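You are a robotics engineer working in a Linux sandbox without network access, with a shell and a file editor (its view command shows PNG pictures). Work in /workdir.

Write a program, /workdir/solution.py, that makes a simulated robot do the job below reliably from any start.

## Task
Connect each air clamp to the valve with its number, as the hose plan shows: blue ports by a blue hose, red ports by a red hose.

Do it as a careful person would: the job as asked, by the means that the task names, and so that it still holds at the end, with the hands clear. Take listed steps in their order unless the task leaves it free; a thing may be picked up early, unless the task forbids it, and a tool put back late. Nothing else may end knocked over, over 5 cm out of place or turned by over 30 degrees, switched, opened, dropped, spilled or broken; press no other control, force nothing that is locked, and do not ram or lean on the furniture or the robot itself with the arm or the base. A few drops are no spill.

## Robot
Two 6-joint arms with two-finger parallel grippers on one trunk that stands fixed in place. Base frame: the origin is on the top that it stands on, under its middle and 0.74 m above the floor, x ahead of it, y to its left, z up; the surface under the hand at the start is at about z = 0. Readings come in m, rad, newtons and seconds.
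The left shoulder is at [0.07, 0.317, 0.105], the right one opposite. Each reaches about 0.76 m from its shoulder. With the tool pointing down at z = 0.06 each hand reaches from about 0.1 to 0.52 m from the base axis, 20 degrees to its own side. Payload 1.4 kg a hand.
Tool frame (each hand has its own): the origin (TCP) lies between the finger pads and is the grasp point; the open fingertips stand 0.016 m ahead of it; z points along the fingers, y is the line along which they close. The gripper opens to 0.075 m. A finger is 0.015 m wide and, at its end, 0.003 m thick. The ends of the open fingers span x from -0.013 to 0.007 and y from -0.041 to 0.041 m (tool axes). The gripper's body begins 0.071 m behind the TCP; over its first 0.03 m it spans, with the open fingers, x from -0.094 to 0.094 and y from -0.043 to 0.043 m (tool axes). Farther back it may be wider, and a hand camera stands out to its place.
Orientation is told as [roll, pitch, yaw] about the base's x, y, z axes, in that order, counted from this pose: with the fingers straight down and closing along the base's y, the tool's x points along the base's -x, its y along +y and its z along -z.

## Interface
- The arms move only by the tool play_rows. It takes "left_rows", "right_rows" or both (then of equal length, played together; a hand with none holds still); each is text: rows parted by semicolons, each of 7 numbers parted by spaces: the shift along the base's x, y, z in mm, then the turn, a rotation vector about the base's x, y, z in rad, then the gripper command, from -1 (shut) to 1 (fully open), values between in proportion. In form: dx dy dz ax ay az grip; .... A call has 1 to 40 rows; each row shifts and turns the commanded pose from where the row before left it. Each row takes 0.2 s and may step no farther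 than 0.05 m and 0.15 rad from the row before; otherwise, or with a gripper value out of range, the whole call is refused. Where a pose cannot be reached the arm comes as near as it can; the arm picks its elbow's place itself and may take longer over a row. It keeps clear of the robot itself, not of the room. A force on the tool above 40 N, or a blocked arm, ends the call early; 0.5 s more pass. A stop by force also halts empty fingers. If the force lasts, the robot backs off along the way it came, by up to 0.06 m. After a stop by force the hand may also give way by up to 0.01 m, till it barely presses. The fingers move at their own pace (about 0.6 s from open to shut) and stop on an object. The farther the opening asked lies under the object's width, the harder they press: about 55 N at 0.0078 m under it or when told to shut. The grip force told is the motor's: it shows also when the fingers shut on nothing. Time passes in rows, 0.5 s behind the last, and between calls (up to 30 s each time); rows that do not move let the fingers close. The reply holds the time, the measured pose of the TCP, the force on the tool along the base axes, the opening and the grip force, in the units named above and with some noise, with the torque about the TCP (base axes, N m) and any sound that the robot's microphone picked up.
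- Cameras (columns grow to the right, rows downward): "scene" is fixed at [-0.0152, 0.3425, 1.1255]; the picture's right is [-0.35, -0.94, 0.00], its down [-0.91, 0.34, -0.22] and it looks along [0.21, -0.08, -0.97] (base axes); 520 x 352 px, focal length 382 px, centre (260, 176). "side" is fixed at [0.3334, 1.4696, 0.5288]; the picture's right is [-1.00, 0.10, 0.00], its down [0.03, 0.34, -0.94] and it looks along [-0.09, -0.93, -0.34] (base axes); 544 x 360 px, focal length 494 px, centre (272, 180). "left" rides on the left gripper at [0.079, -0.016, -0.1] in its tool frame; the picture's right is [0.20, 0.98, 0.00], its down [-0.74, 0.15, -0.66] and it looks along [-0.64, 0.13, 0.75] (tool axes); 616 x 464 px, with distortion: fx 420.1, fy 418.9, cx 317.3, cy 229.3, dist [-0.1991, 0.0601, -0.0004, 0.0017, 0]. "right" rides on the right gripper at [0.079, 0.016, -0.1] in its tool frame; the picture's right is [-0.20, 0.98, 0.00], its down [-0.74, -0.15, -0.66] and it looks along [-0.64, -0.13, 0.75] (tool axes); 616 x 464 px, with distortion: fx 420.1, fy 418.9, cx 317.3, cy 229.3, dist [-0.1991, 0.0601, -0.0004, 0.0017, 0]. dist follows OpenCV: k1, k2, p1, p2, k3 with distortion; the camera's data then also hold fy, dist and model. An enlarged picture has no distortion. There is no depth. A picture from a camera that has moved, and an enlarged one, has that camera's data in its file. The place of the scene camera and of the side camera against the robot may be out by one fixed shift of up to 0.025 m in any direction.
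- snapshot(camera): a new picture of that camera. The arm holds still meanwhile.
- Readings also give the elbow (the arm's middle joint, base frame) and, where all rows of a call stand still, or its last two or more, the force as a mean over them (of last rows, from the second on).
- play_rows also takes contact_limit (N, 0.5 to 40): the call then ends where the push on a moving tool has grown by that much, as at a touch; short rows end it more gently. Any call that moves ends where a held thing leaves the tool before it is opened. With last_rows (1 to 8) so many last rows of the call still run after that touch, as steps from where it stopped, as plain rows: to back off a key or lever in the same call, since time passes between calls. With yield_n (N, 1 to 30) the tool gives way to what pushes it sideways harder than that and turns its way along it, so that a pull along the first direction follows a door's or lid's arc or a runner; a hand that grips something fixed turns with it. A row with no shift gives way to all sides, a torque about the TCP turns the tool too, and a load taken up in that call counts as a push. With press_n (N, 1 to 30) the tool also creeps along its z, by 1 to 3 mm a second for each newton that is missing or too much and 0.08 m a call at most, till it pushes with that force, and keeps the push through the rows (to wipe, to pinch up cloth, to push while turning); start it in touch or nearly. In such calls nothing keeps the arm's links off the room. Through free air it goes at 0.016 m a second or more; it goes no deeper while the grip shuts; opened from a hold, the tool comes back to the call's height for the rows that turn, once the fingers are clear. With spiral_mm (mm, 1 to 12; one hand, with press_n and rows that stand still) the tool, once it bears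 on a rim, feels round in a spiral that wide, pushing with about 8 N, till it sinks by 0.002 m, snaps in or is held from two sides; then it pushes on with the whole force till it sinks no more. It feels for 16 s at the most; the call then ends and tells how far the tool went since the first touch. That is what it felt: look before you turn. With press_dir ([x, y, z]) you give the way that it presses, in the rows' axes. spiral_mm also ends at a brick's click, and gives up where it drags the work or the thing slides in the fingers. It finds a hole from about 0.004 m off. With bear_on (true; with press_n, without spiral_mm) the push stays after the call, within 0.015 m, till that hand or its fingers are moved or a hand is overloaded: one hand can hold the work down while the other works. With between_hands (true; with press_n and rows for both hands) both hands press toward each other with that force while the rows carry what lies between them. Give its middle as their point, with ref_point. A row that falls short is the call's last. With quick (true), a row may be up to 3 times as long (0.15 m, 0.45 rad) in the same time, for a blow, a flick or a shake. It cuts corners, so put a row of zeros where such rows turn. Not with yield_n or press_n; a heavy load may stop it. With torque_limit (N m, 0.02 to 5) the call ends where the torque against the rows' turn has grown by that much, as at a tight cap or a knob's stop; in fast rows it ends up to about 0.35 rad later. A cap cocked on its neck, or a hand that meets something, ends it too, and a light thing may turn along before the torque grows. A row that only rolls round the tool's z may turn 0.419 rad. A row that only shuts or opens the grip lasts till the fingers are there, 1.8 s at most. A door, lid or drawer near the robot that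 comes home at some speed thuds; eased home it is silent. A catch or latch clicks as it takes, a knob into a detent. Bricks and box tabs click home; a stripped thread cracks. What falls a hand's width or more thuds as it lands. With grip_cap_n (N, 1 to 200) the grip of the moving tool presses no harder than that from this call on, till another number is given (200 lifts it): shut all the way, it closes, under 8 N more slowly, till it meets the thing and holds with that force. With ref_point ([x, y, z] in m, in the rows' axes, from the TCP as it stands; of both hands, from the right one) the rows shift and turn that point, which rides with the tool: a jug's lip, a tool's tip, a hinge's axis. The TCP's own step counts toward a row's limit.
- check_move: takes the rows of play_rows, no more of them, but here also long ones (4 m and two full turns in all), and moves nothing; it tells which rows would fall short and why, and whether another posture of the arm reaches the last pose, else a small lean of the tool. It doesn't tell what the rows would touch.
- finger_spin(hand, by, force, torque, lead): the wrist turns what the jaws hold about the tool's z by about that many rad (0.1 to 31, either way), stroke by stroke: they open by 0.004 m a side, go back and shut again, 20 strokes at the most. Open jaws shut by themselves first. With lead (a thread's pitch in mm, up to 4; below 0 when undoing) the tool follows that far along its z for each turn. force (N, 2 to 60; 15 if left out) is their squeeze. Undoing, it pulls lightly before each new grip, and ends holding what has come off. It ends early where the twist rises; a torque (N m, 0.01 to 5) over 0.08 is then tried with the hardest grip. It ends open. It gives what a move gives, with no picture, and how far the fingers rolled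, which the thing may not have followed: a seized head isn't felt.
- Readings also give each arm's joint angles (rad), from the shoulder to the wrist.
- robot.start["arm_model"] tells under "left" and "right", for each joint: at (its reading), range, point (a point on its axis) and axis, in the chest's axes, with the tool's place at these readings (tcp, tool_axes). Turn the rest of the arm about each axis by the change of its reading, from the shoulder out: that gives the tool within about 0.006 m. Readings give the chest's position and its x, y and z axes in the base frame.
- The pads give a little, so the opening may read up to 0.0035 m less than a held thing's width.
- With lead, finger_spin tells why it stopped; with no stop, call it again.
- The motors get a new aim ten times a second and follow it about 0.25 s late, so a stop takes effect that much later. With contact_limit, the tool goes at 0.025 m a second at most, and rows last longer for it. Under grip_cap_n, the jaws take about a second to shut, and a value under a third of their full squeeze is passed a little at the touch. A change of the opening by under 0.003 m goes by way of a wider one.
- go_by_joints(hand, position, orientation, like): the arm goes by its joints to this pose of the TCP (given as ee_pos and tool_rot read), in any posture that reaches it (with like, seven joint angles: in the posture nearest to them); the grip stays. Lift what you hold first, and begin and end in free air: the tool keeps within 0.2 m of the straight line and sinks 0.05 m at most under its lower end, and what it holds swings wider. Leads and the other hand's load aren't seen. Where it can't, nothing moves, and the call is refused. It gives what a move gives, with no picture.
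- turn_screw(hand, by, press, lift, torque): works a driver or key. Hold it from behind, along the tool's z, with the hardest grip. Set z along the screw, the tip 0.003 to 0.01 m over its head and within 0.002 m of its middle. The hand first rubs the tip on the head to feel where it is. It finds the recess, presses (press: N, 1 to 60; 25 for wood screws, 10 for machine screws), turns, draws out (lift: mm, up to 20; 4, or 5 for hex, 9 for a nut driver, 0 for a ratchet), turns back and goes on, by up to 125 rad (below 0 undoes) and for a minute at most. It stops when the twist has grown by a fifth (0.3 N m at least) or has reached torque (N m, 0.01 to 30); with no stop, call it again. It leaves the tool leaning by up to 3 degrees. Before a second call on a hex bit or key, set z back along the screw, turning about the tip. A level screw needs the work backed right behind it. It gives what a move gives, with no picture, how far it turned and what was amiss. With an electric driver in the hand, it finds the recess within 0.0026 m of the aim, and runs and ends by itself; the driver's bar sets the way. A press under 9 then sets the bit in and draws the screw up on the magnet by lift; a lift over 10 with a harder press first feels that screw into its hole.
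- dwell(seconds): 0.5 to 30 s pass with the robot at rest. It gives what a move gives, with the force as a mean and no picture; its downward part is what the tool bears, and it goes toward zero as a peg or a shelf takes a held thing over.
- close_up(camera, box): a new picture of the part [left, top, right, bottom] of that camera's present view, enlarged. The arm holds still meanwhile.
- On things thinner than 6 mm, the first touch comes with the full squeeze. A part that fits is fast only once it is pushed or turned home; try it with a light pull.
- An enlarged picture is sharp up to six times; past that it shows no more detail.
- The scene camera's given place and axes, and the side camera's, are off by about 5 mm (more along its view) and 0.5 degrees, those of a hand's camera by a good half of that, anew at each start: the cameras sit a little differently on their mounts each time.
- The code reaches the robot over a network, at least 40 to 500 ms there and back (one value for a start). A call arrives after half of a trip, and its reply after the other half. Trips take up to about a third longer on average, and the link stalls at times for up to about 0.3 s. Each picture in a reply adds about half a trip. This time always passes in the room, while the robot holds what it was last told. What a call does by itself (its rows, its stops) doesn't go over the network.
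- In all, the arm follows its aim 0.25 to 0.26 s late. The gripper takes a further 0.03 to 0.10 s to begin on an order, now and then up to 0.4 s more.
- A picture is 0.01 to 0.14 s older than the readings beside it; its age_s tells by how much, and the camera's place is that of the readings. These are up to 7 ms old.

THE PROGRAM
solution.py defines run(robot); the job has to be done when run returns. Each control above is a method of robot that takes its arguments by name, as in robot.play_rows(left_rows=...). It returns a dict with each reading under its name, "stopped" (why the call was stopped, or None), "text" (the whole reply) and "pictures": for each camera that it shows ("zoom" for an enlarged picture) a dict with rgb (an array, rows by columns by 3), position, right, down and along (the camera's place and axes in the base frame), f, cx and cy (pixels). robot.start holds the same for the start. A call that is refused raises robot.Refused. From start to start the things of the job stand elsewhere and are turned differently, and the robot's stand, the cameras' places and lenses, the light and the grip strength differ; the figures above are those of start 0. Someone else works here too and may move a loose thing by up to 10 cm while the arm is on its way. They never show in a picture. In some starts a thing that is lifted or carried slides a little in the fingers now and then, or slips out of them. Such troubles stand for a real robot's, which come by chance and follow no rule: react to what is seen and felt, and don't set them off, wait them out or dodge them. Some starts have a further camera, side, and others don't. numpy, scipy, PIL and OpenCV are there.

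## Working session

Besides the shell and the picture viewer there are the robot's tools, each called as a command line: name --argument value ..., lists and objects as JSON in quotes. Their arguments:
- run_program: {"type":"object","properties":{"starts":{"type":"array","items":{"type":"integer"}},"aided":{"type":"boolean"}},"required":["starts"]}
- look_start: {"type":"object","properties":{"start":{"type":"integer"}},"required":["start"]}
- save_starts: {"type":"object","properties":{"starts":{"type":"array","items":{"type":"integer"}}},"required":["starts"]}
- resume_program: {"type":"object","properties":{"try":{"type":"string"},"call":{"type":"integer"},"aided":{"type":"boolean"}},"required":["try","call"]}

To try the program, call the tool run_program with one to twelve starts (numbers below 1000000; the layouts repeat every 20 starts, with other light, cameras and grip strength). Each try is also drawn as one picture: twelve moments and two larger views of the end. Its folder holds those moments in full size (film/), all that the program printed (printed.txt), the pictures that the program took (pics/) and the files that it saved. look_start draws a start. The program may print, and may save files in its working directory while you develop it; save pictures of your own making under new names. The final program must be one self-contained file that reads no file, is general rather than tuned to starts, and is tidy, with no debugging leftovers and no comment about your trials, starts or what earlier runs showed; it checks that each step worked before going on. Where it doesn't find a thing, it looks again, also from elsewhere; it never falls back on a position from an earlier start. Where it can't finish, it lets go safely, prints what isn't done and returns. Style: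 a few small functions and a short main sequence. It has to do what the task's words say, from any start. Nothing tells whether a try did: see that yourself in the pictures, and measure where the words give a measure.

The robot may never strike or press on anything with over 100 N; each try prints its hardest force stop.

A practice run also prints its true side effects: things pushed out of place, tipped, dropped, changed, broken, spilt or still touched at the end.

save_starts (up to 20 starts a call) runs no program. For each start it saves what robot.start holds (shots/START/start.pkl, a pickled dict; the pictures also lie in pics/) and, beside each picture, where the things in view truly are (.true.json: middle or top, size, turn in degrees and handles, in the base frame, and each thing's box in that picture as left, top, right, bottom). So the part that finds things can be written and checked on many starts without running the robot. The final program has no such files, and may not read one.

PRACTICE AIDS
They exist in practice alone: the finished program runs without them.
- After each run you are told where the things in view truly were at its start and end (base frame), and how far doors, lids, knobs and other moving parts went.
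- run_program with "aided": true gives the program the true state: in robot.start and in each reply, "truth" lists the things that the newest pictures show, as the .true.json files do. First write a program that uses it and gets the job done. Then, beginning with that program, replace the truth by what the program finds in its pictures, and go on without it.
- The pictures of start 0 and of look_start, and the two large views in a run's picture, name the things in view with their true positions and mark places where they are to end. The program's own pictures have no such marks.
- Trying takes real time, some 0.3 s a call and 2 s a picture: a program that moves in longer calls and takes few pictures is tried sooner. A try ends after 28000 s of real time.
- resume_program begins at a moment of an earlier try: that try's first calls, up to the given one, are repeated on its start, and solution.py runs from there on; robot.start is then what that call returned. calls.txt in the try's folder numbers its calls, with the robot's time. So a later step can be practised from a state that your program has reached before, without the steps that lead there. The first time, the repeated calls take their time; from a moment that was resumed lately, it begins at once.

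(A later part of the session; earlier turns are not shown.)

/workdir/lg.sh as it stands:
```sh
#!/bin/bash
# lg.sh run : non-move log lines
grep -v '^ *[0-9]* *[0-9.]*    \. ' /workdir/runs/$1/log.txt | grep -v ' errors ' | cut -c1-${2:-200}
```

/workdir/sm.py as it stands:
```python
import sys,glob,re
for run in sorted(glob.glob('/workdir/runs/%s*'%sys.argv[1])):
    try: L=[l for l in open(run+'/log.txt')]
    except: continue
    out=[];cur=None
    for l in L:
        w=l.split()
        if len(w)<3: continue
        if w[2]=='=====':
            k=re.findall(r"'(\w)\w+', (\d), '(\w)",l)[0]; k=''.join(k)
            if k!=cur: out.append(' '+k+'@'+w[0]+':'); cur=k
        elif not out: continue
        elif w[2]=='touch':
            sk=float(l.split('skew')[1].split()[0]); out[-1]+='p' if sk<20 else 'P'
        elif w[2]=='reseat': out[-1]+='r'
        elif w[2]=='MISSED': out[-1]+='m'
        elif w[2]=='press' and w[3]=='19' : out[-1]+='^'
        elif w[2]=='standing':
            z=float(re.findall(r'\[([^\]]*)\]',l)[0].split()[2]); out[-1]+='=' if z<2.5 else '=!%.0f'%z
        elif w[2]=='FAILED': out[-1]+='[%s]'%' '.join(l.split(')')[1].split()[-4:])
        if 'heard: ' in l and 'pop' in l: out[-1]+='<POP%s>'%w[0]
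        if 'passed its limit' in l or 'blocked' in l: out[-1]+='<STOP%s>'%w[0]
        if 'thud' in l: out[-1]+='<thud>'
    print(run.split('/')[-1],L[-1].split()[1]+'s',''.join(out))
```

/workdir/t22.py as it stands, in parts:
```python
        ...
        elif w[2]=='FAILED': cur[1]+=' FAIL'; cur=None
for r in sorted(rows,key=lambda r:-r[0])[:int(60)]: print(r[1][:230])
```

run_program --starts '[100,101,102,103,104,105,106,107,108,109,110,111]' --aided true

```text
start 100: the program ran to its end; ended at 218 s after 159 calls; force stops 0; side effects: none; picture: runs/037_start100/film.png
truly, at the start (base frame, m): blue clamp hose middle [0.164, 0.512, 0.003]; blue hose plug middle [0.128, 0.403, 0.007], turned 172.0 degrees; blue hose plug middle [0.168, 0.398, 0.007], turned 172.0 degrees; red clamp hose middle [0.336, 0.607, 0.003]; red hose plug middle [0.293, 0.501, 0.007], turned 165.0 degrees; red hose plug middle [0.333, 0.493, 0.007], turned 169.0 degrees; blue clamp hose middle [0.402, 0.596, 0.003]; blue hose plug middle [0.386, 0.484, 0.007], turned 178.0 degrees; blue hose plug middle [0.424, 0.482, 0.007], turned -177.0 degrees; red clamp hose middle [0.52, 0.646, 0.003]; red hose plug middle [0.472, 0.542, 0.007], turned 165.0 degrees; red hose plug middle [0.511, 0.532, 0.007], turned 165.0 degrees; blue clamp hose middle [0.209, -0.124, 0.003]; blue hose plug middle [0.162, -0.021, 0.007], turned 16.0 degrees; blue hose plug middle [0.2, -0.008, 0.007], turned 15.0 degrees; red clamp hose middle [0.294, -0.137, 0.003]
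truly, at the end (base frame, m): blue clamp hose middle [0.164, 0.512, 0.003]; blue hose plug middle [0.128, 0.403, 0.007], turned 172.0 degrees; blue hose plug middle [0.168, 0.398, 0.007], turned 172.0 degrees; red clamp hose middle [0.336, 0.607, 0.003]; red hose plug middle [0.293, 0.501, 0.007], turned 165.0 degrees; red hose plug middle [0.333, 0.493, 0.007], turned 169.0 degrees; blue clamp hose middle [0.402, 0.596, 0.003]; blue hose plug middle [0.386, 0.484, 0.007], turned 178.0 degrees; blue hose plug middle [0.424, 0.482, 0.007], turned -177.0 degrees; red clamp hose middle [0.52, 0.646, 0.003]; red hose plug middle [0.472, 0.542, 0.007], turned 165.0 degrees; red hose plug middle [0.511, 0.532, 0.007], turned 165.0 degrees; blue clamp hose middle [0.209, -0.124, 0.003]; blue hose plug middle [0.162, -0.021, 0.007], turned 16.0 degrees; blue hose plug middle [0.2, -0.008, 0.007], turned 15.0 degrees; red clamp hose middle [0.463, 0.077, 0.099]
stopped at ('clamp', 4, 'blue') 2
b (-227,153,7) (-187,148,7) | r (-62,251,7) (-22,243,7) | b (31,234,7) (69,232,7) | r (117,292,7) (156,282,7) | b (-193,-271,7) (-155,-258,7) | r

start 101: the program ran to its end; ended at 219 s after 141 calls; force stops 0; side effects: none; picture: runs/037_start101/film.png
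truly, at the start (base frame, m): blue clamp hose middle [0.193, 0.622, 0.003]; blue hose plug middle [0.148, 0.516, 0.007], turned 167.0 degrees; blue hose plug middle [0.187, 0.507, 0.007], turned 167.0 degrees; red clamp hose middle [0.38, 0.618, 0.004]; red hose plug middle [0.303, 0.532, 0.007], turned 153.0 degrees; red hose plug middle [0.34, 0.51, 0.007], turned 147.0 degrees; blue clamp hose middle [0.392, 0.64, 0.005]; blue hose plug middle [0.393, 0.524, 0.007], turned -171.0 degrees; blue hose plug middle [0.432, 0.534, 0.007], turned -168.0 degrees; red clamp hose middle [0.51, 0.636, 0.003]; red hose plug middle [0.487, 0.524, 0.007], turned 178.0 degrees; red hose plug middle [0.527, 0.523, 0.007], turned 178.0 degrees; blue clamp hose middle [0.182, 0.022, 0.003]; blue hose plug middle [0.097, 0.099, 0.007], turned 38.0 degrees; blue hose plug middle [0.129, 0.123, 0.007], turned 38.0 degrees; red clamp hose middle [0.336, -0.107, 0.003]
truly, at the end (base frame, m): blue clamp hose middle [0.193, 0.622, 0.003]; blue hose plug middle [0.148, 0.516, 0.007], turned 167.0 degrees; blue hose plug middle [0.187, 0.507, 0.007], turned 167.0 degrees; red clamp hose middle [0.38, 0.618, 0.004]; red hose plug middle [0.303, 0.532, 0.007], turned 153.0 degrees; red hose plug middle [0.34, 0.51, 0.007], turned 147.0 degrees; blue clamp hose middle [0.392, 0.64, 0.005]; blue hose plug middle [0.393, 0.524, 0.007], turned -171.0 degrees; blue hose plug middle [0.432, 0.534, 0.007], turned -168.0 degrees; red clamp hose middle [0.51, 0.636, 0.003]; red hose plug middle [0.487, 0.524, 0.007], turned 178.0 degrees; red hose plug middle [0.527, 0.523, 0.007], turned 178.0 degrees; blue clamp hose middle [0.182, 0.022, 0.003]; blue hose plug middle [0.097, 0.099, 0.007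], turned 38.0 degrees; blue hose plug middle [0.129, 0.123, 0.007], turned 38.0 degrees; red clamp hose middle [0.394, 0.025, 0.044]
stopped at ('valve', 4, 'red') 1
b (-207,266,7) (-168,257,7) | r (-52,282,7) (-15,260,7) | b (38,274,7) (77,284,7) | r (132,274,7) (172,273,7) | b (-258,-151,7) (-226,-127,7) | r

start 102: the program ran to its end; ended at 258 s after 176 calls; force stops 0; side effects: none; picture: runs/037_start102/film.png
truly, at the start (base frame, m): blue clamp hose middle [0.127, 0.608, 0.003]; blue hose plug middle [0.154, 0.497, 0.007], turned -156.0 degrees; blue hose plug middle [0.191, 0.513, 0.007], turned -156.0 degrees; red clamp hose middle [0.264, 0.616, 0.003]; red hose plug middle [0.3, 0.507, 0.007], turned -151.0 degrees; red hose plug middle [0.336, 0.527, 0.007], turned -151.0 degrees; blue clamp hose middle [0.41, 0.63, 0.003]; blue hose plug middle [0.389, 0.517, 0.007], turned 179.0 degrees; blue hose plug middle [0.429, 0.517, 0.007], turned 179.0 degrees; red clamp hose middle [0.497, 0.646, 0.003]; red hose plug middle [0.499, 0.531, 0.007], turned -169.0 degrees; red hose plug middle [0.538, 0.539, 0.007], turned -169.0 degrees; blue clamp hose middle [0.084, -0.015, 0.003]; blue hose plug middle [0.129, 0.09, 0.007], turned -34.0 degrees; blue hose plug middle [0.163, 0.068, 0.007], turned -34.0 degrees; red clamp hose middle [0.245, -0.1, 0.003]
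truly, at the end (base frame, m): blue clamp hose middle [0.127, 0.608, 0.003]; blue hose plug middle [0.154, 0.497, 0.007], turned -156.0 degrees; blue hose plug middle [0.191, 0.513, 0.007], turned -156.0 degrees; red clamp hose middle [0.264, 0.616, 0.003]; red hose plug middle [0.3, 0.507, 0.007], turned -151.0 degrees; red hose plug middle [0.336, 0.527, 0.007], turned -151.0 degrees; blue clamp hose middle [0.41, 0.63, 0.003]; blue hose plug middle [0.389, 0.517, 0.007], turned 179.0 degrees; blue hose plug middle [0.429, 0.517, 0.007], turned 179.0 degrees; red clamp hose middle [0.497, 0.646, 0.003]; red hose plug middle [0.499, 0.531, 0.007], turned -169.0 degrees; red hose plug middle [0.538, 0.539, 0.007], turned -169.0 degrees; blue clamp hose middle [0.084, -0.015, 0.003]; blue hose plug middle [0.129, 0.09, 0.007], turned -34.0 degrees; blue hose plug middle [0.163, 0.068, 0.007], turned -34.0 degrees; red clamp hose middle [0.456, 0.076, 0.118]
stopped at ('clamp', 4, 'blue') 2
b (-201,247,7) (-164,263,7) | r (-55,257,7) (-19,277,7) | b (34,267,7) (74,267,7) | r (144,281,7) (183,289,7) | b (-226,-160,7) (-192,-182,7) | r

start 103: the program ran to its end; ended at 274 s after 210 calls; force stops 0; side effects: none; picture: runs/037_start103/film.png
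truly, at the start (base frame, m): blue clamp hose middle [0.116, 0.59, 0.003]; blue hose plug middle [0.161, 0.484, 0.007], turned -147.0 degrees; blue hose plug middle [0.195, 0.506, 0.007], turned -147.0 degrees; red clamp hose middle [0.298, 0.653, 0.003]; red hose plug middle [0.272, 0.541, 0.007], turned 177.0 degrees; red hose plug middle [0.312, 0.539, 0.007], turned 177.0 degrees; blue clamp hose middle [0.385, 0.615, 0.003]; blue hose plug middle [0.394, 0.5, 0.007], turned -165.0 degrees; blue hose plug middle [0.433, 0.511, 0.007], turned -165.0 degrees; red clamp hose middle [0.55, 0.615, 0.003]; red hose plug middle [0.531, 0.502, 0.007], turned -179.0 degrees; red hose plug middle [0.571, 0.502, 0.007], turned -179.0 degrees; blue clamp hose middle [0.199, -0.129, 0.003]; blue hose plug middle [0.165, -0.02, 0.007], turned 7.0 degrees; blue hose plug middle [0.205, -0.015, 0.007], turned 7.0 degrees; red clamp hose middle [0.307, -0.141, 0.003]
truly, at the end (base frame, m): blue clamp hose middle [0.116, 0.59, 0.003]; blue hose plug middle [0.161, 0.484, 0.007], turned -147.0 degrees; blue hose plug middle [0.195, 0.506, 0.007], turned -147.0 degrees; red clamp hose middle [0.298, 0.653, 0.003]; red hose plug middle [0.272, 0.541, 0.007], turned 177.0 degrees; red hose plug middle [0.312, 0.539, 0.007], turned 177.0 degrees; blue clamp hose middle [0.385, 0.615, 0.003]; blue hose plug middle [0.394, 0.5, 0.007], turned -165.0 degrees; blue hose plug middle [0.433, 0.511, 0.007], turned -165.0 degrees; red clamp hose middle [0.55, 0.615, 0.003]; red hose plug middle [0.531, 0.502, 0.007], turned -179.0 degrees; red hose plug middle [0.571, 0.502, 0.007], turned -179.0 degrees; blue clamp hose middle [0.199, -0.129, 0.003]; blue hose plug middle [0.165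, -0.02, 0.007], turned 7.0 degrees; blue hose plug middle [0.205, -0.015, 0.007], turned 7.0 degrees; red clamp hose middle [0.391, 0.005, 0.044]
stopped at ('valve', 4, 'red') 1
b (-194,234,7) (-160,256,7) | r (-83,291,7) (-43,289,7) | b (39,250,7) (78,261,7) | r (176,252,7) (216,252,7) | b (-190,-270,7) (-150,-265,7) | r

start 104: the program ran to its end; ended at 211 s after 158 calls; force stops 0; side effects: none; picture: runs/037_start104/film.png
truly, at the start (base frame, m): blue clamp hose middle [0.078, 0.551, 0.003]; blue hose plug middle [0.099, 0.438, 0.007], turned -159.0 degrees; blue hose plug middle [0.136, 0.452, 0.007], turned -159.0 degrees; red clamp hose middle [0.261, 0.61, 0.003]; red hose plug middle [0.296, 0.501, 0.007], turned -152.0 degrees; red hose plug middle [0.331, 0.519, 0.007], turned -152.0 degrees; blue clamp hose middle [0.393, 0.613, 0.003]; blue hose plug middle [0.391, 0.499, 0.007], turned -171.0 degrees; blue hose plug middle [0.43, 0.505, 0.007], turned -171.0 degrees; red clamp hose middle [0.506, 0.64, 0.003]; red hose plug middle [0.5, 0.526, 0.007], turned -173.0 degrees; red hose plug middle [0.54, 0.531, 0.007], turned -173.0 degrees; blue clamp hose middle [0.118, -0.096, 0.003]; blue hose plug middle [0.133, 0.018, 0.007], turned -17.0 degrees; blue hose plug middle [0.171, 0.006, 0.007], turned -17.0 degrees; red clamp hose middle [0.266, -0.14, 0.003]
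truly, at the end (base frame, m): blue clamp hose middle [0.078, 0.551, 0.003]; blue hose plug middle [0.099, 0.438, 0.007], turned -159.0 degrees; blue hose plug middle [0.136, 0.452, 0.007], turned -159.0 degrees; red clamp hose middle [0.261, 0.61, 0.003]; red hose plug middle [0.296, 0.501, 0.007], turned -152.0 degrees; red hose plug middle [0.331, 0.519, 0.007], turned -152.0 degrees; blue clamp hose middle [0.393, 0.613, 0.003]; blue hose plug middle [0.391, 0.499, 0.007], turned -171.0 degrees; blue hose plug middle [0.43, 0.505, 0.007], turned -171.0 degrees; red clamp hose middle [0.506, 0.64, 0.003]; red hose plug middle [0.5, 0.526, 0.007], turned -173.0 degrees; red hose plug middle [0.54, 0.531, 0.007], turned -173.0 degrees; blue clamp hose middle [0.118, -0.096, 0.003]; blue hose plug middle [0.133, 0.018, 0.007], turned -17.0 degrees; blue hose plug middle [0.171, 0.006, 0.007], turned -17.0 degrees; red clamp hose middle [0.464, 0.078, 0.096]
stopped at ('clamp', 4, 'blue') 2
b (-256,188,7) (-219,202,7) | r (-59,251,7) (-24,269,7) | b (36,249,7) (75,255,7) | r (145,276,7) (185,281,7) | b (-222,-232,7) (-184,-244,7) | r

start 105: the program ran to its end; ended at 318 s after 257 calls; force stops 0; side effects: none; picture: runs/037_start105/film.png
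truly, at the start (base frame, m): blue clamp hose middle [0.11, 0.578, 0.003]; blue hose plug middle [0.115, 0.464, 0.007], turned -168.0 degrees; blue hose plug middle [0.154, 0.472, 0.007], turned -168.0 degrees; red clamp hose middle [0.332, 0.653, 0.003]; red hose plug middle [0.301, 0.543, 0.007], turned 172.0 degrees; red hose plug middle [0.332, 0.539, 0.007], turned 172.0 degrees; blue clamp hose middle [0.396, 0.613, 0.003]; blue hose plug middle [0.394, 0.499, 0.007], turned -175.0 degrees; blue hose plug middle [0.434, 0.505, 0.007], turned -167.0 degrees; red clamp hose middle [0.573, 0.618, 0.003]; red hose plug middle [0.518, 0.517, 0.007], turned 161.0 degrees; red hose plug middle [0.556, 0.504, 0.007], turned 161.0 degrees; blue clamp hose middle [0.168, -0.036, 0.003]; blue hose plug middle [0.11, 0.063, 0.007], turned 20.0 degrees; blue hose plug middle [0.148, 0.076, 0.007], turned 20.0 degrees; red clamp hose middle [0.261, -0.103, 0.003]
truly, at the end (base frame, m): blue clamp hose middle [0.11, 0.578, 0.003]; blue hose plug middle [0.115, 0.464, 0.007], turned -168.0 degrees; blue hose plug middle [0.154, 0.472, 0.007], turned -168.0 degrees; red clamp hose middle [0.332, 0.653, 0.003]; red hose plug middle [0.301, 0.543, 0.007], turned 172.0 degrees; red hose plug middle [0.332, 0.539, 0.007], turned 172.0 degrees; blue clamp hose middle [0.396, 0.613, 0.003]; blue hose plug middle [0.394, 0.499, 0.007], turned -175.0 degrees; blue hose plug middle [0.434, 0.505, 0.007], turned -167.0 degrees; red clamp hose middle [0.573, 0.618, 0.003]; red hose plug middle [0.518, 0.517, 0.007], turned 161.0 degrees; red hose plug middle [0.556, 0.504, 0.007], turned 161.0 degrees; blue clamp hose middle [0.168, -0.036, 0.003]; blue hose plug middle [0.11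, 0.063, 0.007], turned 20.0 degrees; blue hose plug middle [0.148, 0.076, 0.007], turned 20.0 degrees; red clamp hose middle [0.457, 0.073, 0.095]
stopped at ('valve', 4, 'blue') 3
b (-240,214,7) (-201,222,7) | r (-54,293,7) (-23,289,7) | b (39,249,7) (79,255,7) | r (163,267,7) (201,254,7) | b (-245,-187,7) (-207,-174,7) | r

start 106: the program ran to its end; ended at 258 s after 175 calls; force stops 0; side effects: none; picture: runs/037_start106/film.png
truly, at the start (base frame, m): blue clamp hose middle [0.288, 0.632, 0.005]; blue hose plug middle [0.214, 0.543, 0.007], turned 152.0 degrees; blue hose plug middle [0.248, 0.526, 0.007], turned 150.0 degrees; red clamp hose middle [0.316, 0.621, 0.005]; red hose plug middle [0.313, 0.509, 0.007], turned -175.0 degrees; red hose plug middle [0.336, 0.508, 0.007], turned -176.0 degrees; blue clamp hose middle [0.389, 0.624, 0.003]; blue hose plug middle [0.377, 0.51, 0.007], turned -176.0 degrees; blue hose plug middle [0.417, 0.513, 0.007], turned -176.0 degrees; red clamp hose middle [0.577, 0.616, 0.003]; red hose plug middle [0.523, 0.516, 0.007], turned 162.0 degrees; red hose plug middle [0.561, 0.503, 0.007], turned 162.0 degrees; blue clamp hose middle [0.194, -0.108, 0.003]; blue hose plug middle [0.211, 0.005, 0.007], turned -19.0 degrees; blue hose plug middle [0.249, -0.007, 0.007], turned -19.0 degrees; red clamp hose middle [0.36, -0.131, 0.004]
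truly, at the end (base frame, m): blue clamp hose middle [0.288, 0.632, 0.005]; blue hose plug middle [0.214, 0.543, 0.007], turned 152.0 degrees; blue hose plug middle [0.248, 0.526, 0.007], turned 150.0 degrees; red clamp hose middle [0.316, 0.621, 0.005]; red hose plug middle [0.313, 0.509, 0.007], turned -175.0 degrees; red hose plug middle [0.336, 0.508, 0.007], turned -176.0 degrees; blue clamp hose middle [0.389, 0.624, 0.003]; blue hose plug middle [0.377, 0.51, 0.007], turned -176.0 degrees; blue hose plug middle [0.417, 0.513, 0.007], turned -176.0 degrees; red clamp hose middle [0.577, 0.616, 0.003]; red hose plug middle [0.523, 0.516, 0.007], turned 162.0 degrees; red hose plug middle [0.561, 0.503, 0.007], turned 162.0 degrees; blue clamp hose middle [0.194, -0.108, 0.003]; blue hose plug middle [0.211, 0.005, 0.007], turned -19.0 degrees; blue hose plug middle [0.249, -0.007, 0.007], turned -19.0 degrees; red clamp hose middle [0.337, -0.142, 0.004]
stopped at ('clamp', 4, 'red') 0
b (-141,293,7) (-107,276,7) | r (-42,259,7) (-19,258,7) | b (22,260,7) (62,263,7) | r (168,266,7) (206,253,7) | b (-144,-245,7) (-106,-257,7) | r

start 107: the program ran to its end; ended at 215 s after 119 calls; force stops 0; side effects: none; picture: runs/037_start107/film.png
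truly, at the start (base frame, m): blue clamp hose middle [0.13, 0.597, 0.003]; blue hose plug middle [0.119, 0.483, 0.007], turned -176.0 degrees; blue hose plug middle [0.159, 0.486, 0.007], turned -176.0 degrees; red clamp hose middle [0.315, 0.661, 0.003]; red hose plug middle [0.307, 0.547, 0.007], turned -174.0 degrees; red hose plug middle [0.347, 0.551, 0.007], turned -174.0 degrees; blue clamp hose middle [0.41, 0.633, 0.003]; blue hose plug middle [0.387, 0.521, 0.007], turned 179.0 degrees; blue hose plug middle [0.427, 0.52, 0.007], turned 179.0 degrees; red clamp hose middle [0.471, 0.655, 0.003]; red hose plug middle [0.481, 0.541, 0.007], turned -165.0 degrees; red hose plug middle [0.519, 0.551, 0.007], turned -165.0 degrees; blue clamp hose middle [0.161, -0.022, 0.003]; blue hose plug middle [0.124, 0.087, 0.007], turned 8.0 degrees; blue hose plug middle [0.164, 0.093, 0.007], turned 8.0 degrees; red clamp hose middle [0.308, -0.099, 0.003]
truly, at the end (base frame, m): blue clamp hose middle [0.13, 0.597, 0.003]; blue hose plug middle [0.119, 0.483, 0.007], turned -176.0 degrees; blue hose plug middle [0.159, 0.486, 0.007], turned -176.0 degrees; red clamp hose middle [0.315, 0.661, 0.003]; red hose plug middle [0.307, 0.547, 0.007], turned -174.0 degrees; red hose plug middle [0.347, 0.551, 0.007], turned -174.0 degrees; blue clamp hose middle [0.41, 0.633, 0.003]; blue hose plug middle [0.387, 0.521, 0.007], turned 179.0 degrees; blue hose plug middle [0.427, 0.52, 0.007], turned 179.0 degrees; red clamp hose middle [0.471, 0.655, 0.003]; red hose plug middle [0.481, 0.541, 0.007], turned -165.0 degrees; red hose plug middle [0.519, 0.551, 0.007], turned -165.0 degrees; blue clamp hose middle [0.161, -0.022, 0.003]; blue hose plug middle [0.124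, 0.087, 0.007], turned 8.0 degrees; blue hose plug middle [0.164, 0.093, 0.007], turned 8.0 degrees; red clamp hose middle [0.455, 0.077, 0.12]
stopped at ('clamp', 4, 'blue') 2
b (-236,233,7) (-196,236,7) | r (-48,297,7) (-8,301,7) | b (32,271,7) (72,270,7) | r (126,291,7) (164,301,7) | b (-231,-163,7) (-191,-157,7) | r

start 108: the program ran to its end; ended at 306 s after 197 calls; force stops 0; side effects: none; picture: runs/037_start108/film.png
truly, at the start (base frame, m): blue clamp hose middle [0.273, 0.594, 0.003]; blue hose plug middle [0.195, 0.509, 0.007], turned 149.0 degrees; blue hose plug middle [0.229, 0.488, 0.007], turned 147.0 degrees; red clamp hose middle [0.304, 0.635, 0.005]; red hose plug middle [0.3, 0.516, 0.007], turned -174.0 degrees; red hose plug middle [0.352, 0.534, 0.007], turned -170.0 degrees; blue clamp hose middle [0.418, 0.603, 0.003]; blue hose plug middle [0.398, 0.49, 0.007], turned 180.0 degrees; blue hose plug middle [0.438, 0.49, 0.007], turned 180.0 degrees; red clamp hose middle [0.566, 0.632, 0.003]; red hose plug middle [0.533, 0.522, 0.007], turned 174.0 degrees; red hose plug middle [0.573, 0.517, 0.007], turned 174.0 degrees; blue clamp hose middle [0.202, -0.119, 0.003]; blue hose plug middle [0.177, -0.007, 0.007], turned 3.0 degrees; blue hose plug middle [0.217, -0.006, 0.007], turned 3.0 degrees; red clamp hose middle [0.32, -0.1, 0.003]
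truly, at the end (base frame, m): blue clamp hose middle [0.273, 0.594, 0.003]; blue hose plug middle [0.195, 0.509, 0.007], turned 149.0 degrees; blue hose plug middle [0.229, 0.488, 0.007], turned 147.0 degrees; red clamp hose middle [0.304, 0.635, 0.005]; red hose plug middle [0.3, 0.516, 0.007], turned -174.0 degrees; red hose plug middle [0.352, 0.534, 0.007], turned -170.0 degrees; blue clamp hose middle [0.418, 0.603, 0.003]; blue hose plug middle [0.398, 0.49, 0.007], turned 180.0 degrees; blue hose plug middle [0.438, 0.49, 0.007], turned 180.0 degrees; red clamp hose middle [0.566, 0.632, 0.003]; red hose plug middle [0.533, 0.522, 0.007], turned 174.0 degrees; red hose plug middle [0.573, 0.517, 0.007], turned 174.0 degrees; blue clamp hose middle [0.202, -0.119, 0.003]; blue hose plug middle [0.177, -0.007, 0.007], turned 3.0 degrees; blue hose plug middle [0.217, -0.006, 0.007], turned 3.0 degrees; red clamp hose middle [0.455, 0.078, 0.125]
stopped at ('valve', 4, 'blue') 3
b (-160,259,7) (-126,238,7) | r (-55,266,7) (-3,284,7) | b (43,240,7) (83,240,7) | r (178,272,7) (218,267,7) | b (-178,-257,7) (-138,-256,7) | r

start 109: the program ran to its end; ended at 297 s after 202 calls; force stops 1, the hardest at 42 N; side effects: none; picture: runs/037_start109/film.png
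truly, at the start (base frame, m): blue clamp hose middle [0.191, 0.509, 0.003]; blue hose plug middle [0.108, 0.43, 0.007], turned 144.0 degrees; blue hose plug middle [0.14, 0.406, 0.007], turned 144.0 degrees; red clamp hose middle [0.265, 0.63, 0.003]; red hose plug middle [0.28, 0.516, 0.007], turned -162.0 degrees; red hose plug middle [0.319, 0.528, 0.007], turned -162.0 degrees; blue clamp hose middle [0.372, 0.656, 0.011]; blue hose plug middle [0.359, 0.542, 0.007], turned 2.0 degrees; blue hose plug middle [0.399, 0.547, 0.007], turned 8.0 degrees; red clamp hose middle [0.434, 0.618, 0.003]; red hose plug middle [0.453, 0.506, 0.007], turned -163.0 degrees; red hose plug middle [0.491, 0.518, 0.007], turned -160.0 degrees; blue clamp hose middle [0.179, -0.13, 0.003]; blue hose plug middle [0.198, -0.017, 0.007], turned -19.0 degrees; blue hose plug middle [0.235, -0.03, 0.007], turned -19.0 degrees; red clamp hose middle [0.354, -0.111, 0.003]
truly, at the end (base frame, m): blue clamp hose middle [0.191, 0.509, 0.003]; blue hose plug middle [0.108, 0.43, 0.007], turned 144.0 degrees; blue hose plug middle [0.14, 0.406, 0.007], turned 144.0 degrees; red clamp hose middle [0.265, 0.63, 0.003]; red hose plug middle [0.28, 0.516, 0.007], turned -162.0 degrees; red hose plug middle [0.319, 0.528, 0.007], turned -162.0 degrees; blue clamp hose middle [0.372, 0.656, 0.011]; blue hose plug middle [0.359, 0.542, 0.007], turned 2.0 degrees; blue hose plug middle [0.399, 0.547, 0.007], turned 8.0 degrees; red clamp hose middle [0.434, 0.618, 0.003]; red hose plug middle [0.453, 0.506, 0.007], turned -163.0 degrees; red hose plug middle [0.491, 0.518, 0.007], turned -160.0 degrees; blue clamp hose middle [0.179, -0.13, 0.003]; blue hose plug middle [0.198, -0.017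, 0.007], turned -19.0 degrees; blue hose plug middle [0.235, -0.03, 0.007], turned -19.0 degrees; red clamp hose middle [0.452, 0.078, 0.131]
stopped at ('clamp', 4, 'blue') 2
b (-247,180,7) (-215,156,7) | r (-75,266,7) (-36,278,7) | b (4,292,7) (44,297,7) | r (98,256,7) (136,268,7) | b (-157,-267,7) (-120,-280,7) | r

start 110: the program ran to its end; ended at 237 s after 175 calls; force stops 0; side effects: none; picture: runs/037_start110/film.png
truly, at the start (base frame, m): blue clamp hose middle [0.147, 0.605, 0.003]; blue hose plug middle [0.142, 0.49, 0.007], turned -173.0 degrees; blue hose plug middle [0.182, 0.495, 0.007], turned -173.0 degrees; red clamp hose middle [0.286, 0.599, 0.003]; red hose plug middle [0.262, 0.487, 0.007], turned 178.0 degrees; red hose plug middle [0.302, 0.486, 0.007], turned 178.0 degrees; blue clamp hose middle [0.358, 0.643, 0.003]; blue hose plug middle [0.38, 0.53, 0.007], turned -159.0 degrees; blue hose plug middle [0.417, 0.544, 0.007], turned -159.0 degrees; red clamp hose middle [0.546, 0.615, 0.003]; red hose plug middle [0.545, 0.501, 0.007], turned -170.0 degrees; red hose plug middle [0.584, 0.507, 0.007], turned -170.0 degrees; blue clamp hose middle [0.175, -0.141, 0.003]; blue hose plug middle [0.177, -0.027, 0.007], turned -11.0 degrees; blue hose plug middle [0.216, -0.034, 0.007], turned -11.0 degrees; red clamp hose middle [0.338, -0.105, 0.003]
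truly, at the end (base frame, m): blue clamp hose middle [0.147, 0.605, 0.003]; blue hose plug middle [0.142, 0.49, 0.007], turned -173.0 degrees; blue hose plug middle [0.182, 0.495, 0.007], turned -173.0 degrees; red clamp hose middle [0.286, 0.599, 0.003]; red hose plug middle [0.262, 0.487, 0.007], turned 178.0 degrees; red hose plug middle [0.302, 0.486, 0.007], turned 178.0 degrees; blue clamp hose middle [0.358, 0.643, 0.003]; blue hose plug middle [0.38, 0.53, 0.007], turned -159.0 degrees; blue hose plug middle [0.417, 0.544, 0.007], turned -159.0 degrees; red clamp hose middle [0.546, 0.615, 0.003]; red hose plug middle [0.545, 0.501, 0.007], turned -170.0 degrees; red hose plug middle [0.584, 0.507, 0.007], turned -170.0 degrees; blue clamp hose middle [0.175, -0.141, 0.003]; blue hose plug middle [0.177, -0.027, 0.007], turned -11.0 degrees; blue hose plug middle [0.216, -0.034, 0.007], turned -11.0 degrees; red clamp hose middle [0.456, 0.077, 0.12]
stopped at ('valve', 4, 'blue') 3
b (-213,240,7) (-173,245,7) | r (-93,237,7) (-53,236,7) | b (25,280,7) (62,294,7) | r (190,251,7) (229,257,7) | b (-178,-277,7) (-139,-284,7) | r

start 111: the program ran to its end; ended at 243 s after 176 calls; force stops 0; side effects: none; picture: runs/037_start111/film.png
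truly, at the start (base frame, m): blue clamp hose middle [0.139, 0.59, 0.003]; blue hose plug middle [0.174, 0.481, 0.007], turned -152.0 degrees; blue hose plug middle [0.21, 0.499, 0.007], turned -152.0 degrees; red clamp hose middle [0.304, 0.649, 0.003]; red hose plug middle [0.286, 0.536, 0.007], turned -179.0 degrees; red hose plug middle [0.326, 0.536, 0.007], turned -179.0 degrees; blue clamp hose middle [0.369, 0.631, 0.003]; blue hose plug middle [0.373, 0.516, 0.007], turned -167.0 degrees; blue hose plug middle [0.412, 0.525, 0.007], turned -167.0 degrees; red clamp hose middle [0.516, 0.628, 0.003]; red hose plug middle [0.516, 0.513, 0.007], turned -170.0 degrees; red hose plug middle [0.555, 0.52, 0.007], turned -170.0 degrees; blue clamp hose middle [0.145, -0.051, 0.003]; blue hose plug middle [0.089, 0.049, 0.007], turned 19.0 degrees; blue hose plug middle [0.126, 0.062, 0.007], turned 19.0 degrees; red clamp hose middle [0.256, -0.102, 0.003]
truly, at the end (base frame, m): blue clamp hose middle [0.139, 0.59, 0.003]; blue hose plug middle [0.174, 0.481, 0.007], turned -152.0 degrees; blue hose plug middle [0.21, 0.499, 0.007], turned -152.0 degrees; red clamp hose middle [0.304, 0.649, 0.003]; red hose plug middle [0.286, 0.536, 0.007], turned -179.0 degrees; red hose plug middle [0.326, 0.536, 0.007], turned -179.0 degrees; blue clamp hose middle [0.369, 0.631, 0.003]; blue hose plug middle [0.373, 0.516, 0.007], turned -167.0 degrees; blue hose plug middle [0.412, 0.525, 0.007], turned -167.0 degrees; red clamp hose middle [0.516, 0.628, 0.003]; red hose plug middle [0.516, 0.513, 0.007], turned -170.0 degrees; red hose plug middle [0.555, 0.52, 0.007], turned -170.0 degrees; blue clamp hose middle [0.145, -0.051, 0.003]; blue hose plug middle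 [0.089, 0.049, 0.007], turned 19.0 degrees; blue hose plug middle [0.126, 0.062, 0.007], turned 19.0 degrees; red clamp hose middle [0.403, 0.161, 0.075]
stopped at ('valve', 4, 'blue') 3
b (-181,231,7) (-145,249,7) | r (-69,286,7) (-29,286,7) | b (18,266,7) (57,275,7) | r (161,263,7) (200,270,7) | b (-266,-201,7) (-229,-188,7) | r
```

```bash
cd /workdir; python3 sm.py 037 | fold -w 230; sed -i 's/for r in sorted(rows,key=lambda r:-r\[0\])\[:int(60)\]/for r in rows/; s/cur\[1\]+=. R./cur[1]+=" R"+w[-1]+" z"+re.findall(r"\\[([^\\]]*)\\]",l)[0].split()[2][:3]/' t22.py; python3 t22.py 037
```

```text
037_start100 216.5s  c4r@12:prr= v4r@68:prrrr[well between the fingers]p=
037_start101 215.5s  c4r@12:prrrr[well between the fingers]prrr=
037_start102 256.3s  c4r@12:pr= v4r@62:p= c4b@116:prrrr[well between the fingers]
037_start103 273.1s  c4r@12:prrrr[well between the fingers]prrrr[well between the fingers]p= v4r@149:prrrr[well between the fingers]
037_start104 209.4s  c4r@12:prrrr[well between the fingers]p= v4r@94:prr=
037_start105 316.9s  c4r@12:p= v4r@51:p= c4b@93:p= v4b@123:pmmmmmmmm[did not click in]
037_start106 256.4s  c4r@12:prrrr[well between the fingers]prrrr[well between the fingers]prrrr[well between the fingers]
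037_start107 208.8s  c4r@12:prr= v4r@69:p=
037_start108 302.2s  c4r@12:pr= v4r@63:prr= c4b@124:prrr=
037_start109 295.8s  c4r@12:prr= v4r@74:prr<STOP125>= c4b@136:prrrr[well between the fingers]
037_start110 235.5s  c4r@12:prr= v4r@67:p= c4b@112:pr=
037_start111 241.2s  c4r@12:p= v4r@46:p= c4b@85:prrrr[well between the fingers]p=
037100 23 c4r (-17,-286)74 sk5 le2 ti0 z3 | φ91 a3 d-1 s0.8 R6 z-0. | φ76 a1 d1 s0.5 R6 z0.0 | φ71 a1 d2 s0.7 | φ72 a1 d2 s0.9
037100 77 v4r (-62,-235)162 sk0 le12 ti0 z2 | φ80 a2 d2 s0.7 R6 z0.6 | φ78 a2 d2 s0.8 R6 z0.6 | φ79 a2 d2 s0.8 R6 z1.6 | φ77 a2 d2 s0.8 R6 z0.6 | φ77 a2 d1 s0.8 FAIL
037100 129 v4r (-81,-289)-161 sk0 le33 ti0 z0 | φ61 a3 d3 s0.8 | φ59 a3 d3 s0.9
037101 22 c4r (-26,-247)104 sk0 le7 ti0 z2 | φ87 a4 d0 s0.7 R6 z-0. | φ81 a3 d2 s0.7 R6 z0.8 | φ79 a3 d2 s0.7 R6 z0.3 | φ78 a3 d2 s0.7 R6 z1.7 | φ77 a3 d2 s0.7 FAIL
037101 75 c4r (16,-225)70 sk0 le17 ti0 z3 | φ75 a4 d1 s0.6 | φ76 a4 d2 s0.8
037102 24 c4r (-69,-249)76 sk0 le17 ti0 z2 | φ71 a4 d1 s0.6 | φ76 a4 d2 s0.7
037102 76 v4r (-100,-226)166 sk0 le22 ti0 z3 | φ70 a1 d2 s0.7 | φ69 a1 d3 s0.8
037102 128 c4b (57,-295)98 sk0 le-12 ti0 z0 | φ106 a4 d-0 s0.7 R6 z0.0 | φ77 a3 d1 s0.7 R6 z1.0 | φ76 a2 d3 s0.8 R6 z0.4 | φ76 a2 d3 s0.8 R6 z0.6 | φ74 a2 d3 s0.8 FAIL
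037103 20 c4r (-20,-285)84 sk5 le2 ti0 z2 | φ89 a4 d-1 s0.8 R6 z0.3 | φ80 a3 d0 s0.7 R6 z-0. | φ77 a3 d1 s0.7 R6 z-0. | φ76 a3 d1 s0.7 R6 z0.1 | φ75 a3 d1 s0.6 FAIL
037103 70 c4r (-20,-301)67 sk0 le7 ti0 z2 | φ84 a3 d1 s0.7 R9 z-0. | φ80 a2 d1 s0.7 R9 z1.3 | φ76 a2 d2 s0.7 R9 z1.1 | φ74 a2 d2 s0.7 R9 z-0. | φ73 a2 d2 s0.7 FAIL
037103 122 c4r (23,-333)43 sk10 le33 ti0 z1 | φ61 a4 d1 s0.7 | φ67 a4 d2 s0.8
037103 160 v4r (-60,-249)174 sk5 le17 ti0 z2 | φ79 a2 d0 s0.7 R9 z-0. | φ79 a2 d-0 s0.6 R9 z-0. | φ78 a2 d-0 s0.7 R9 z-1. | φ77 a2 d0 s0.7 R9 z-1. | φ77 a2 d1 s0.6 FAIL
037104 21 c4r (-28,-298)66 sk0 le2 ti0 z1 | φ91 a5 d-1 s0.8 R6 z-0. | φ76 a3 d1 s0.6 R6 z1.0 | φ75 a3 d1 s0.6 R6 z-0. | φ75 a2 d1 s0.6 R6 z0.1 | φ74 a2 d2 s0.6 FAIL
037104 74 c4r (-2,-305)51 sk10 le33 ti0 z1 | φ59 a4 d3 s0.8 | φ60 a4 d3 s0.9
037104 107 v4r (-71,-234)168 sk0 le12 ti0 z3 | φ80 a2 d1 s0.7 R6 z-0. | φ74 a2 d1 s0.8 R6 z-0. | φ70 a2 d2 s0.8 | φ69 a1 d2 s0.8
037105 24 c4r (-53,-253)77 sk5 le17 ti0 z3 | φ70 a3 d0 s0.7 | φ73 a3 d1 s0.8
037105 60 v4r (-89,-227)160 sk0 le17 ti0 z2 | φ73 a3 d2 s0.7 | φ73 a3 d2 s0.8
037105 104 c4b (48,-286)63 sk6 le27 ti10 z0 | φ62 a5 d4 s0.6 | φ64 a5 d4 s0.8
037105 135 v4b (2,-205)156 sk7 le-2 ti20 z-2 | φ65 a4 d1 s0.6 | φ66 a4 d1 s0.8
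037106 23 c4r (-22,-279)113 sk0 le2 ti0 z1 | φ91 a2 d-1 s0.8 R6 z1.5 | φ89 a1 d0 s0.7 R6 z-2. | φ80 a1 d1 s0.8 R6 z0.3 | φ80 a1 d1 s0.7 R6 z-1. | φ79 a1 d1 s0.7 FAIL
037106 76 c4r (-5,-283)70 sk0 le7 ti0 z2 | φ87 a2 d0 s0.7 R9 z1.5 | φ84 a2 d1 s0.7 R9 z0.8 | φ84 a1 d2 s0.7 R9 z0.9 | φ82 a1 d2 s0.7 R9 z0.8 | φ82 a1 d2 s0.7 FAIL
037106 128 c4r (-3,-286)67 sk0 le7 ti0 z0 | φ86 a2 d-0 s0.7 R9 z0.1 | φ82 a1 d0 s0.7 R9 z1.2 | φ80 a1 d0 s0.7 R9 z0.7 | φ78 a1 d1 s0.8 R9 z0.1 | φ78 a1 d1 s0.7 FAIL
037107 23 c4r (-44,-240)97 sk0 le7 ti0 z1 | φ85 a2 d-1 s0.8 R6 z1.8 | φ81 a2 d-0 s0.8 R6 z0.5 | φ70 a2 d1 s0.8 | φ72 a2 d1 s0.8
037107 81 v4r (-91,-214)157 sk0 le22 ti0 z0 | φ68 a3 d1 s0.8 | φ67 a3 d2 s0.8
037108 23 c4r (-13,-244)88 sk0 le7 ti0 z1 | φ84 a3 d-1 s0.7 R6 z0.6 | φ72 a2 d0 s0.8 | φ73 a2 d0 s0.8
037108 72 v4r (-60,-209)144 sk0 le12 ti0 z0 | φ79 a3 d1 s0.7 R9 z1.4 | φ74 a2 d1 s0.7 R9 z0.8 | φ71 a2 d2 s0.7 | φ74 a2 d2 s0.8
037108 134 c4b (73,-277)84 sk0 le-12 ti0 z-1 | φ105 a5 d-1 s0.6 R6 z1.9 | φ76 a3 d0 s0.8 R6 z0.7 | φ74 a2 d1 s0.8 R6 z0.9 | φ72 a2 d1 s0.8 | φ71 a2 d1 s0.9
037109 21 c4r (-8,-252)104 sk0 le2 ti0 z1 | φ90 a2 d-2 s0.8 R6 z0.9 | φ83 a1 d-1 s0.7 R6 z0.2 | φ69 a1 d0 s0.7 | φ72 a1 d1 s0.8
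037109 85 v4r (-45,-212)144 sk0 le2 ti0 z-0 | φ91 a2 d-2 s0.8 R6 z1.9 | φ82 a1 d-1 s0.7 R6 z0.8 | φ67 a0 d0 s0.7 | φ62 a-1 d0 s0.8
037109 146 c4b (75,-270)112 sk0 le-7 ti0 z-0 | φ101 a5 d-2 s0.7 R6 z-5. | φ105 a3 d2 s0.5 R6 z-3. | φ111 a2 d4 s0.5 R6 z-5. | φ76 a1 d3 s0.2 | φ113 a1 d5 s0.5 R6 z-0. | φ92 a1 d4 s0.3 | φ107 a1 d4 s0.5 FAIL
037110 21 c4r (-3,-246)92 sk0 le7 ti0 z3 | φ85 a4 d0 s0.8 R6 z1.6 | φ70 a3 d2 s0.7 | φ73 a3 d3 s0.8
037110 80 v4r (-66,-213)159 sk0 le17 ti0 z1 | φ73 a2 d1 s0.8 | φ73 a2 d1 s0.7
037110 121 c4b (78,-285)89 sk0 le-17 ti0 z-2 | φ110 a3 d-1 s0.7 R6 z1.0 | φ60 a0 d0 s0.7 | φ63 a0 d2 s0.8
037111 21 c4r (-56,-250)76 sk0 le17 ti0 z4 | φ71 a3 d2 s0.6 | φ74 a3 d3 s0.8
037111 54 v4r (-93,-225)158 sk0 le17 ti0 z3 | φ72 a4 d1 s0.8 | φ71 a3 d2 s0.8
037111 96 c4b (27,-244)93 sk0 le2 ti0 z1 | φ90 a4 d-0 s0.8 R9 z1.9 | φ82 a3 d1 s0.8 R9 z0.9 | φ81 a3 d2 s0.7 R9 z1.2 | φ81 a3 d2 s0.7 R9 z1.7 | φ81 a3 d2 s0.7 FAIL
037111 147 c4b (37,-266)61 sk10 le32 ti0 z1 | φ61 a7 d3 s0.8 | φ61 a7 d4 s0.9
```

```bash
cd /workdir && python3 pv.py 037 | cut -c1-200; ./lg.sh 037_start105 170 | sed -n '/valve., 4, .blue/,$p' | head -60
```

```text
104 83 c4r t5 h105 b-53 s0.90 g15 |9 1,1,-10 T90 ^S OK
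100 139 v4r t6 h135 b-55 s0.88 g15 |9 2,2,-12 T90 ^S OK
111 156 c4b t6 h125 b-55 s0.86 g15 |9 2,2,-10 T0 ^S OK
109 112 v4r t7 h135 b-55 s0.89 g15 |9 -4,1,-8 T90 ^ ^ ^ ^ ^ OK
105 112 c4b t8 h125 b-55 s0.88 g15 |9 1,-0,-9 T90 ^S OK
105 150 v4b t10 h135 b-55 s0.87 g15 |9 1,-2,-4 T90 MISS
105 162 v4b t10 h135 b-55 s0.84 g15 |9 2,1,-4 T90 MISS
105 172 v4b t10 h135 b-55 s0.87 g15 |9 -0,-2,-5 T90 MISS
105 187 v4b t10 h135 b-55 s0.86 g15 |9 2,-1,-4 T90 MISS
105 199 v4b t10 h135 b-55 s0.85 g15 |9 -1,-1,-5 T90 MISS
105 212 v4b t10 h135 b-55 s0.86 g15 |9 1,-1,-5 T90 MISS
105 222 v4b t10 h135 b-55 s0.86 g15 |9 -0,-0,-4 T90 MISS
105 236 v4b t10 h135 b-55 s0.84 g15 |9 0,-2,-4 T90 MISS
110 137 c4b t10 h125 b-52 s0.85 g15 |9 0,-0,-11 T90 |pv -3,1,-2 φ64 s0.82 |st 1,1,-12 T90 |pv -2,1,-1 φ63 s0.87 |st 1,1,-14 T90 ^ ^ ^S OK
103 131 c4r t12 h105 b-55 s0.87 g15 |9 -1,0,-10 T90 |pv 0,0,-4 φ58 s0.71 |st -0,0,-17 T90 ^S OK
102 85 v4r t13 h135 b-55 s0.88 g15 |9 0,0,-10 T90 |pv -2,0,-2 φ65 s0.75 |st 1,-1,-12 T90 |pv -2,1,-2 φ63 s0.83 |st 1,-1,-14 T90 ^ ^S OK
107 92 v4r t13 h135 b-55 s0.88 g15 |9 1,2,-10 T90 |pv -0,1,-4 φ59 s0.80 |st 2,2,-17 T90 ^S OK
102 44 c4r t14 h105 b-55 s0.91 g15 |9 -0,-1,-7 T90 |pv 3,-1,-5 φ53 s0.78 |st 2,-2,-12 T90 ^S OK
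110 49 c4r t14 h105 b-55 s0.89 g15 |9 0,3,-7 T90 |pv 4,-0,-6 φ53 s0.78 |st 4,2,-12 T90 ^S OK
104 131 v4r t15 h135 b-55 s0.85 g15 |9 1,2,-10 T90 |pv 1,0,-6 φ54 s0.75 |st 1,2,-18 T90 ^S OK
107 51 c4r t15 h105 b-55 s0.88 g15 |9 1,1,-6 T90 |pv 4,-1,-6 φ52 s0.81 |st 4,1,-12 T90 ^S OK
100 48 c4r t16 h105 b-55 s0.90 g15 |9 -1,1,-8 T90 |pv -1,1,-4 φ64 s0.86 |st 0,1,-12 T90 ^ ^S OK
108 98 v4r t16 h135 b-55 s0.90 g15 |9 -2,2,-9 T90 |pv -2,0,-4 φ62 s0.73 |st -2,-0,-12 T90 ^ ^ ^S OK
101 114 c4r t17 h105 b-55 s0.90 g15 |9 0,1,-7 T90 |pv 2,-1,-6 φ53 s0.84 |st 1,0,-14 T90 ^S OK
108 168 c4b t17 h125 b-55 s0.88 g15 |9 2,-0,-6 T90 |pv 4,0,-6 φ51 s0.81 |st 2,-0,-12 T90 ^ ^S OK
108 45 c4r t17 h105 b-55 s0.91 g15 |9 1,0,-8 T90 |pv 0,1,-4 φ61 s0.88 |st 2,0,-12 T90 ^S OK
109 45 c4r t17 h105 b-55 s0.89 g15 |9 -0,1,-9 T90 |pv -2,1,-2 φ66 s0.76 |st 1,0,-11 T90 |pv -3,1,-2 φ65 s0.82 |st -0,1,-12 T90 ^ ^ ^S OK
105 33 c4r t18 h105 b-55 s0.89 g15 |9 1,0,-8 T90 |pv 2,0,-5 φ57 s0.82 |st 1,0,-14 T90 ^S OK
105 71 v4r t18 h135 b-55 s0.85 g15 |9 2,1,-9 T90 |pv 1,1,-6 φ58 s0.68 |st 1,1,-18 T90 ^S OK
110 90 v4r t18 h135 b-55 s0.85 g15 |9 2,2,-10 T90 |pv 2,1,-6 φ53 s0.74 |st 3,3,-17 T90 ^S OK
111 28 c4r t18 h105 b-55 s0.87 g15 |9 0,0,-8 T90 |pv 3,1,-5 φ57 s0.77 |st 0,2,-15 T88 ^S OK
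111 63 v4r t18 h135 b-55 s0.84 g15 |9 1,1,-10 T16 |pv 0,0,-5 φ57 s0.66 |st 1,2,-18 T1 ^S OK
 123  164.6 ===== ('valve', 4, 'blue')
 126  171.9 survey b(-243,-197,8)110 b(-205,-183,8)110
 128  173.8 survey b(-243,-197,8)110 b(-205,-183,8)110 b(5,-208,8)160
 130  180.7 lying [   1.7 -205.    12.5] [-0.85  0.37 -0.36] 0.72 1 TRUE [0.148, 0.076, 0.007] yaw 20.0 tilt 90 | true-mine [-207.5   28.    -7.3] mine 67/69
 135  187.8 touch [ 0.37 -1.61 -1.9 ] 22.23 skew 7 lean -2 tilt 20
 137  190.3 raked [ 4.07  3.79 -2.1 ]
 140  192.6 held [ 2.8 -1.2 12.7] phi 65 was 92 support 0.57 TRUE [0.148, 0.076, 0.007] yaw 20.0 tilt 90 | true-mine [-201.2   51.1  -41.2] mine 54/63
 146  200.9 held [ 3.5  0.1 12.7] phi 66 was 65 support 0.75 TRUE [0.148, 0.076, 0.007] yaw 20.0 tilt 90 | true-mine [-325.7  -76.5  -78.8] mine 45/11
 146  200.9 ring ('valve', 4, 'blue') h135 b-55 [ 1.53 -1.93  0.7 ] 0.87
 150  204.7 before [-0.91 -0.07  5.2 ] tilt 10 soft 15
 151  205.8 near [-0.63  0.19 -0.32]
 152  208.0 caught [-0.09 -0.93 -2.54]
 154  209.6 press 9 [ 0.52 -1.69 -4.45] [-211.3 -173.9    2.8] tilt 90
 154  209.6 MISSED
 156  211.1 held [ 3.2 -1.1 12.2] phi 62 was 65 support 0.56 TRUE [0.148, 0.076, 0.007] yaw 20.0 tilt 90 | true-mine [-300.7  -82.1  -63.3] mine 54/14
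 159  213.8 held [ 3.7 -0.1 12.3] phi 66 was 65 support 0.73 TRUE [0.148, 0.076, 0.007] yaw 20.0 tilt 90 | true-mine [-324.9  -77.   -77.7] mine 43/11
 159  213.8 ring ('valve', 4, 'blue') h135 b-55 [ 2.21 -0.11  0.4 ] 0.84
 162  216.8 before [-1.73  0.39  6.26] tilt 10 soft 15
 163  217.9 near [ 0.03  0.32 -0.56]
 164  220.1 caught [ 0.79  0.55 -2.17]
 166  221.5 press 9 [ 2.12  0.94 -4.11] [-211.3 -173.9    2.8] tilt 90
 166  221.5 MISSED
 168  222.9 held [ 3.6 -1.  11.8] phi 63 was 65 support 0.63 TRUE [0.148, 0.076, 0.007] yaw 20.0 tilt 90 | true-mine [-300.3  -86.9  -63.7] mine 54/15
 171  225.6 held [ 4.  -0.2 12. ] phi 66 was 65 support 0.76 TRUE [0.148, 0.076, 0.007] yaw 20.0 tilt 90 | true-mine [-325.1  -76.6  -78.5] mine 41/11
 171  225.6 ring ('valve', 4, 'blue') h135 b-55 [ 1.46 -1.48  0.53] 0.87
 172  226.9 before [-1.32 -0.48  5.85] tilt 10 soft 15
 173  228.1 near [-0.27 -0.41 -0.9 ]
 174  230.3 caught [-0.44 -0.97 -2.8 ]
 176  231.6 press 9 [-0.11 -1.57 -5.02] [-211.3 -173.9    2.8] tilt 90
 176  231.6 MISSED
 178  233.1 held [ 3.3 -1.2 12. ] phi 63 was 65 support 0.68 TRUE [0.148, 0.076, 0.007] yaw 20.0 tilt 90 | true-mine [-301.5  -80.4  -63.7] mine 53/14
 183  237.3 held [ 3.2 -1.3 12.5] phi 64 was 65 support 0.68 TRUE [0.148, 0.076, 0.007] yaw 20.0 tilt 90 | true-mine [-325.3  -75.4  -78.2] mine 33/9
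 183  237.3 ring ('valve', 4, 'blue') h135 b-55 [ 2.02 -0.1   0.77] 0.86
 187  240.9 before [-1.02 -0.36  5.31] tilt 10 soft 15
 188  242.1 near [ 0.25 -0.09 -0.62]
 189  244.3 caught [ 0.51 -0.78 -2.42]
 191  245.8 press 9 [ 1.76 -0.75 -4.24] [-211.3 -173.9    2.8] tilt 90
 191  245.8 MISSED
 193  247.2 held [ 2.7 -0.9 12.5] phi 62 was 65 support 0.61 TRUE [0.148, 0.076, 0.007] yaw 20.0 tilt 90 | true-mine [-302.9  -84.1  -64.3] mine 56/13
 197  252.0 held [ 3.2 -0.8 12.7] phi 65 was 65 support 0.68 TRUE [0.148, 0.076, 0.007] yaw 20.0 tilt 90 | true-mine [-324.7  -75.9  -77.4] mine 39/10
 197  252.0 ring ('valve', 4, 'blue') h135 b-55 [ 2.38 -0.16  0.47] 0.85
 199  254.3 before [-0.99 -0.27  6.48] tilt 10 soft 15
 200  255.5 near [-1.3  -0.14 -0.84]
 201  257.7 caught [-1.47 -0.41 -2.85]
 203  259.1 press 9 [-1.36 -0.96 -4.76] [-211.3 -173.9    2.8] tilt 90
 203  259.1 MISSED
 205  260.5 held [ 2.4 -0.9 12.9] phi 63 was 65 support 0.51 TRUE [0.148, 0.076, 0.007] yaw 20.0 tilt 90 | true-mine [-304.7  -83.6  -62.9] mine 55/14
 208  263.2 held [ 2.2 -0.7 13.4] phi 63 was 65 support 0.74 TRUE [0.148, 0.076, 0.007] yaw 20.0 tilt 90 | true-mine [-326.1  -75.5  -78.1] mine 33/8
 208  263.2 ring ('valve', 4, 'blue') h135 b-55 [ 1.42 -1.39  0.59] 0.86
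 212  266.8 before [-1.5  -0.38  6.27] tilt 10 soft 15
 213  267.9 near [ 0.68  0.26 -0.68]
 214  270.1 caught [ 0.66 -0.15 -2.59]
 216  271.5 press 9 [ 1.2  -1.41 -4.71] [-211.3 -173.9    2.8] tilt 90
 216  271.5 MISSED
 218  272.9 held [ 2.3 -0.9 13.1] phi 63 was 65 support 0.68 TRUE [0.148, 0.076, 0.007] yaw 20.0 tilt 90 | true-mine [-299.2  -84.3  -62.7] mine 54/15
 221  275.6 held [ 2.4 -1.  13.1] phi 64 was 65 support 0.73 TRUE [0.148, 0.076, 0.007] yaw 20.0 tilt 90 | true-mine [-324.6  -74.9  -78.8] mine 39/9
 221  275.6 ring ('valve', 4, 'blue') h135 b-55 [ 1.59 -1.22  0.15] 0.86
 222  277.0 before [-0.62  0.54  6.23] tilt 10 soft 15
 223  278.1 near [-0.92 -0.33 -0.6 ]
 224  280.3 caught [-0.81 -0.03 -2.31]
```

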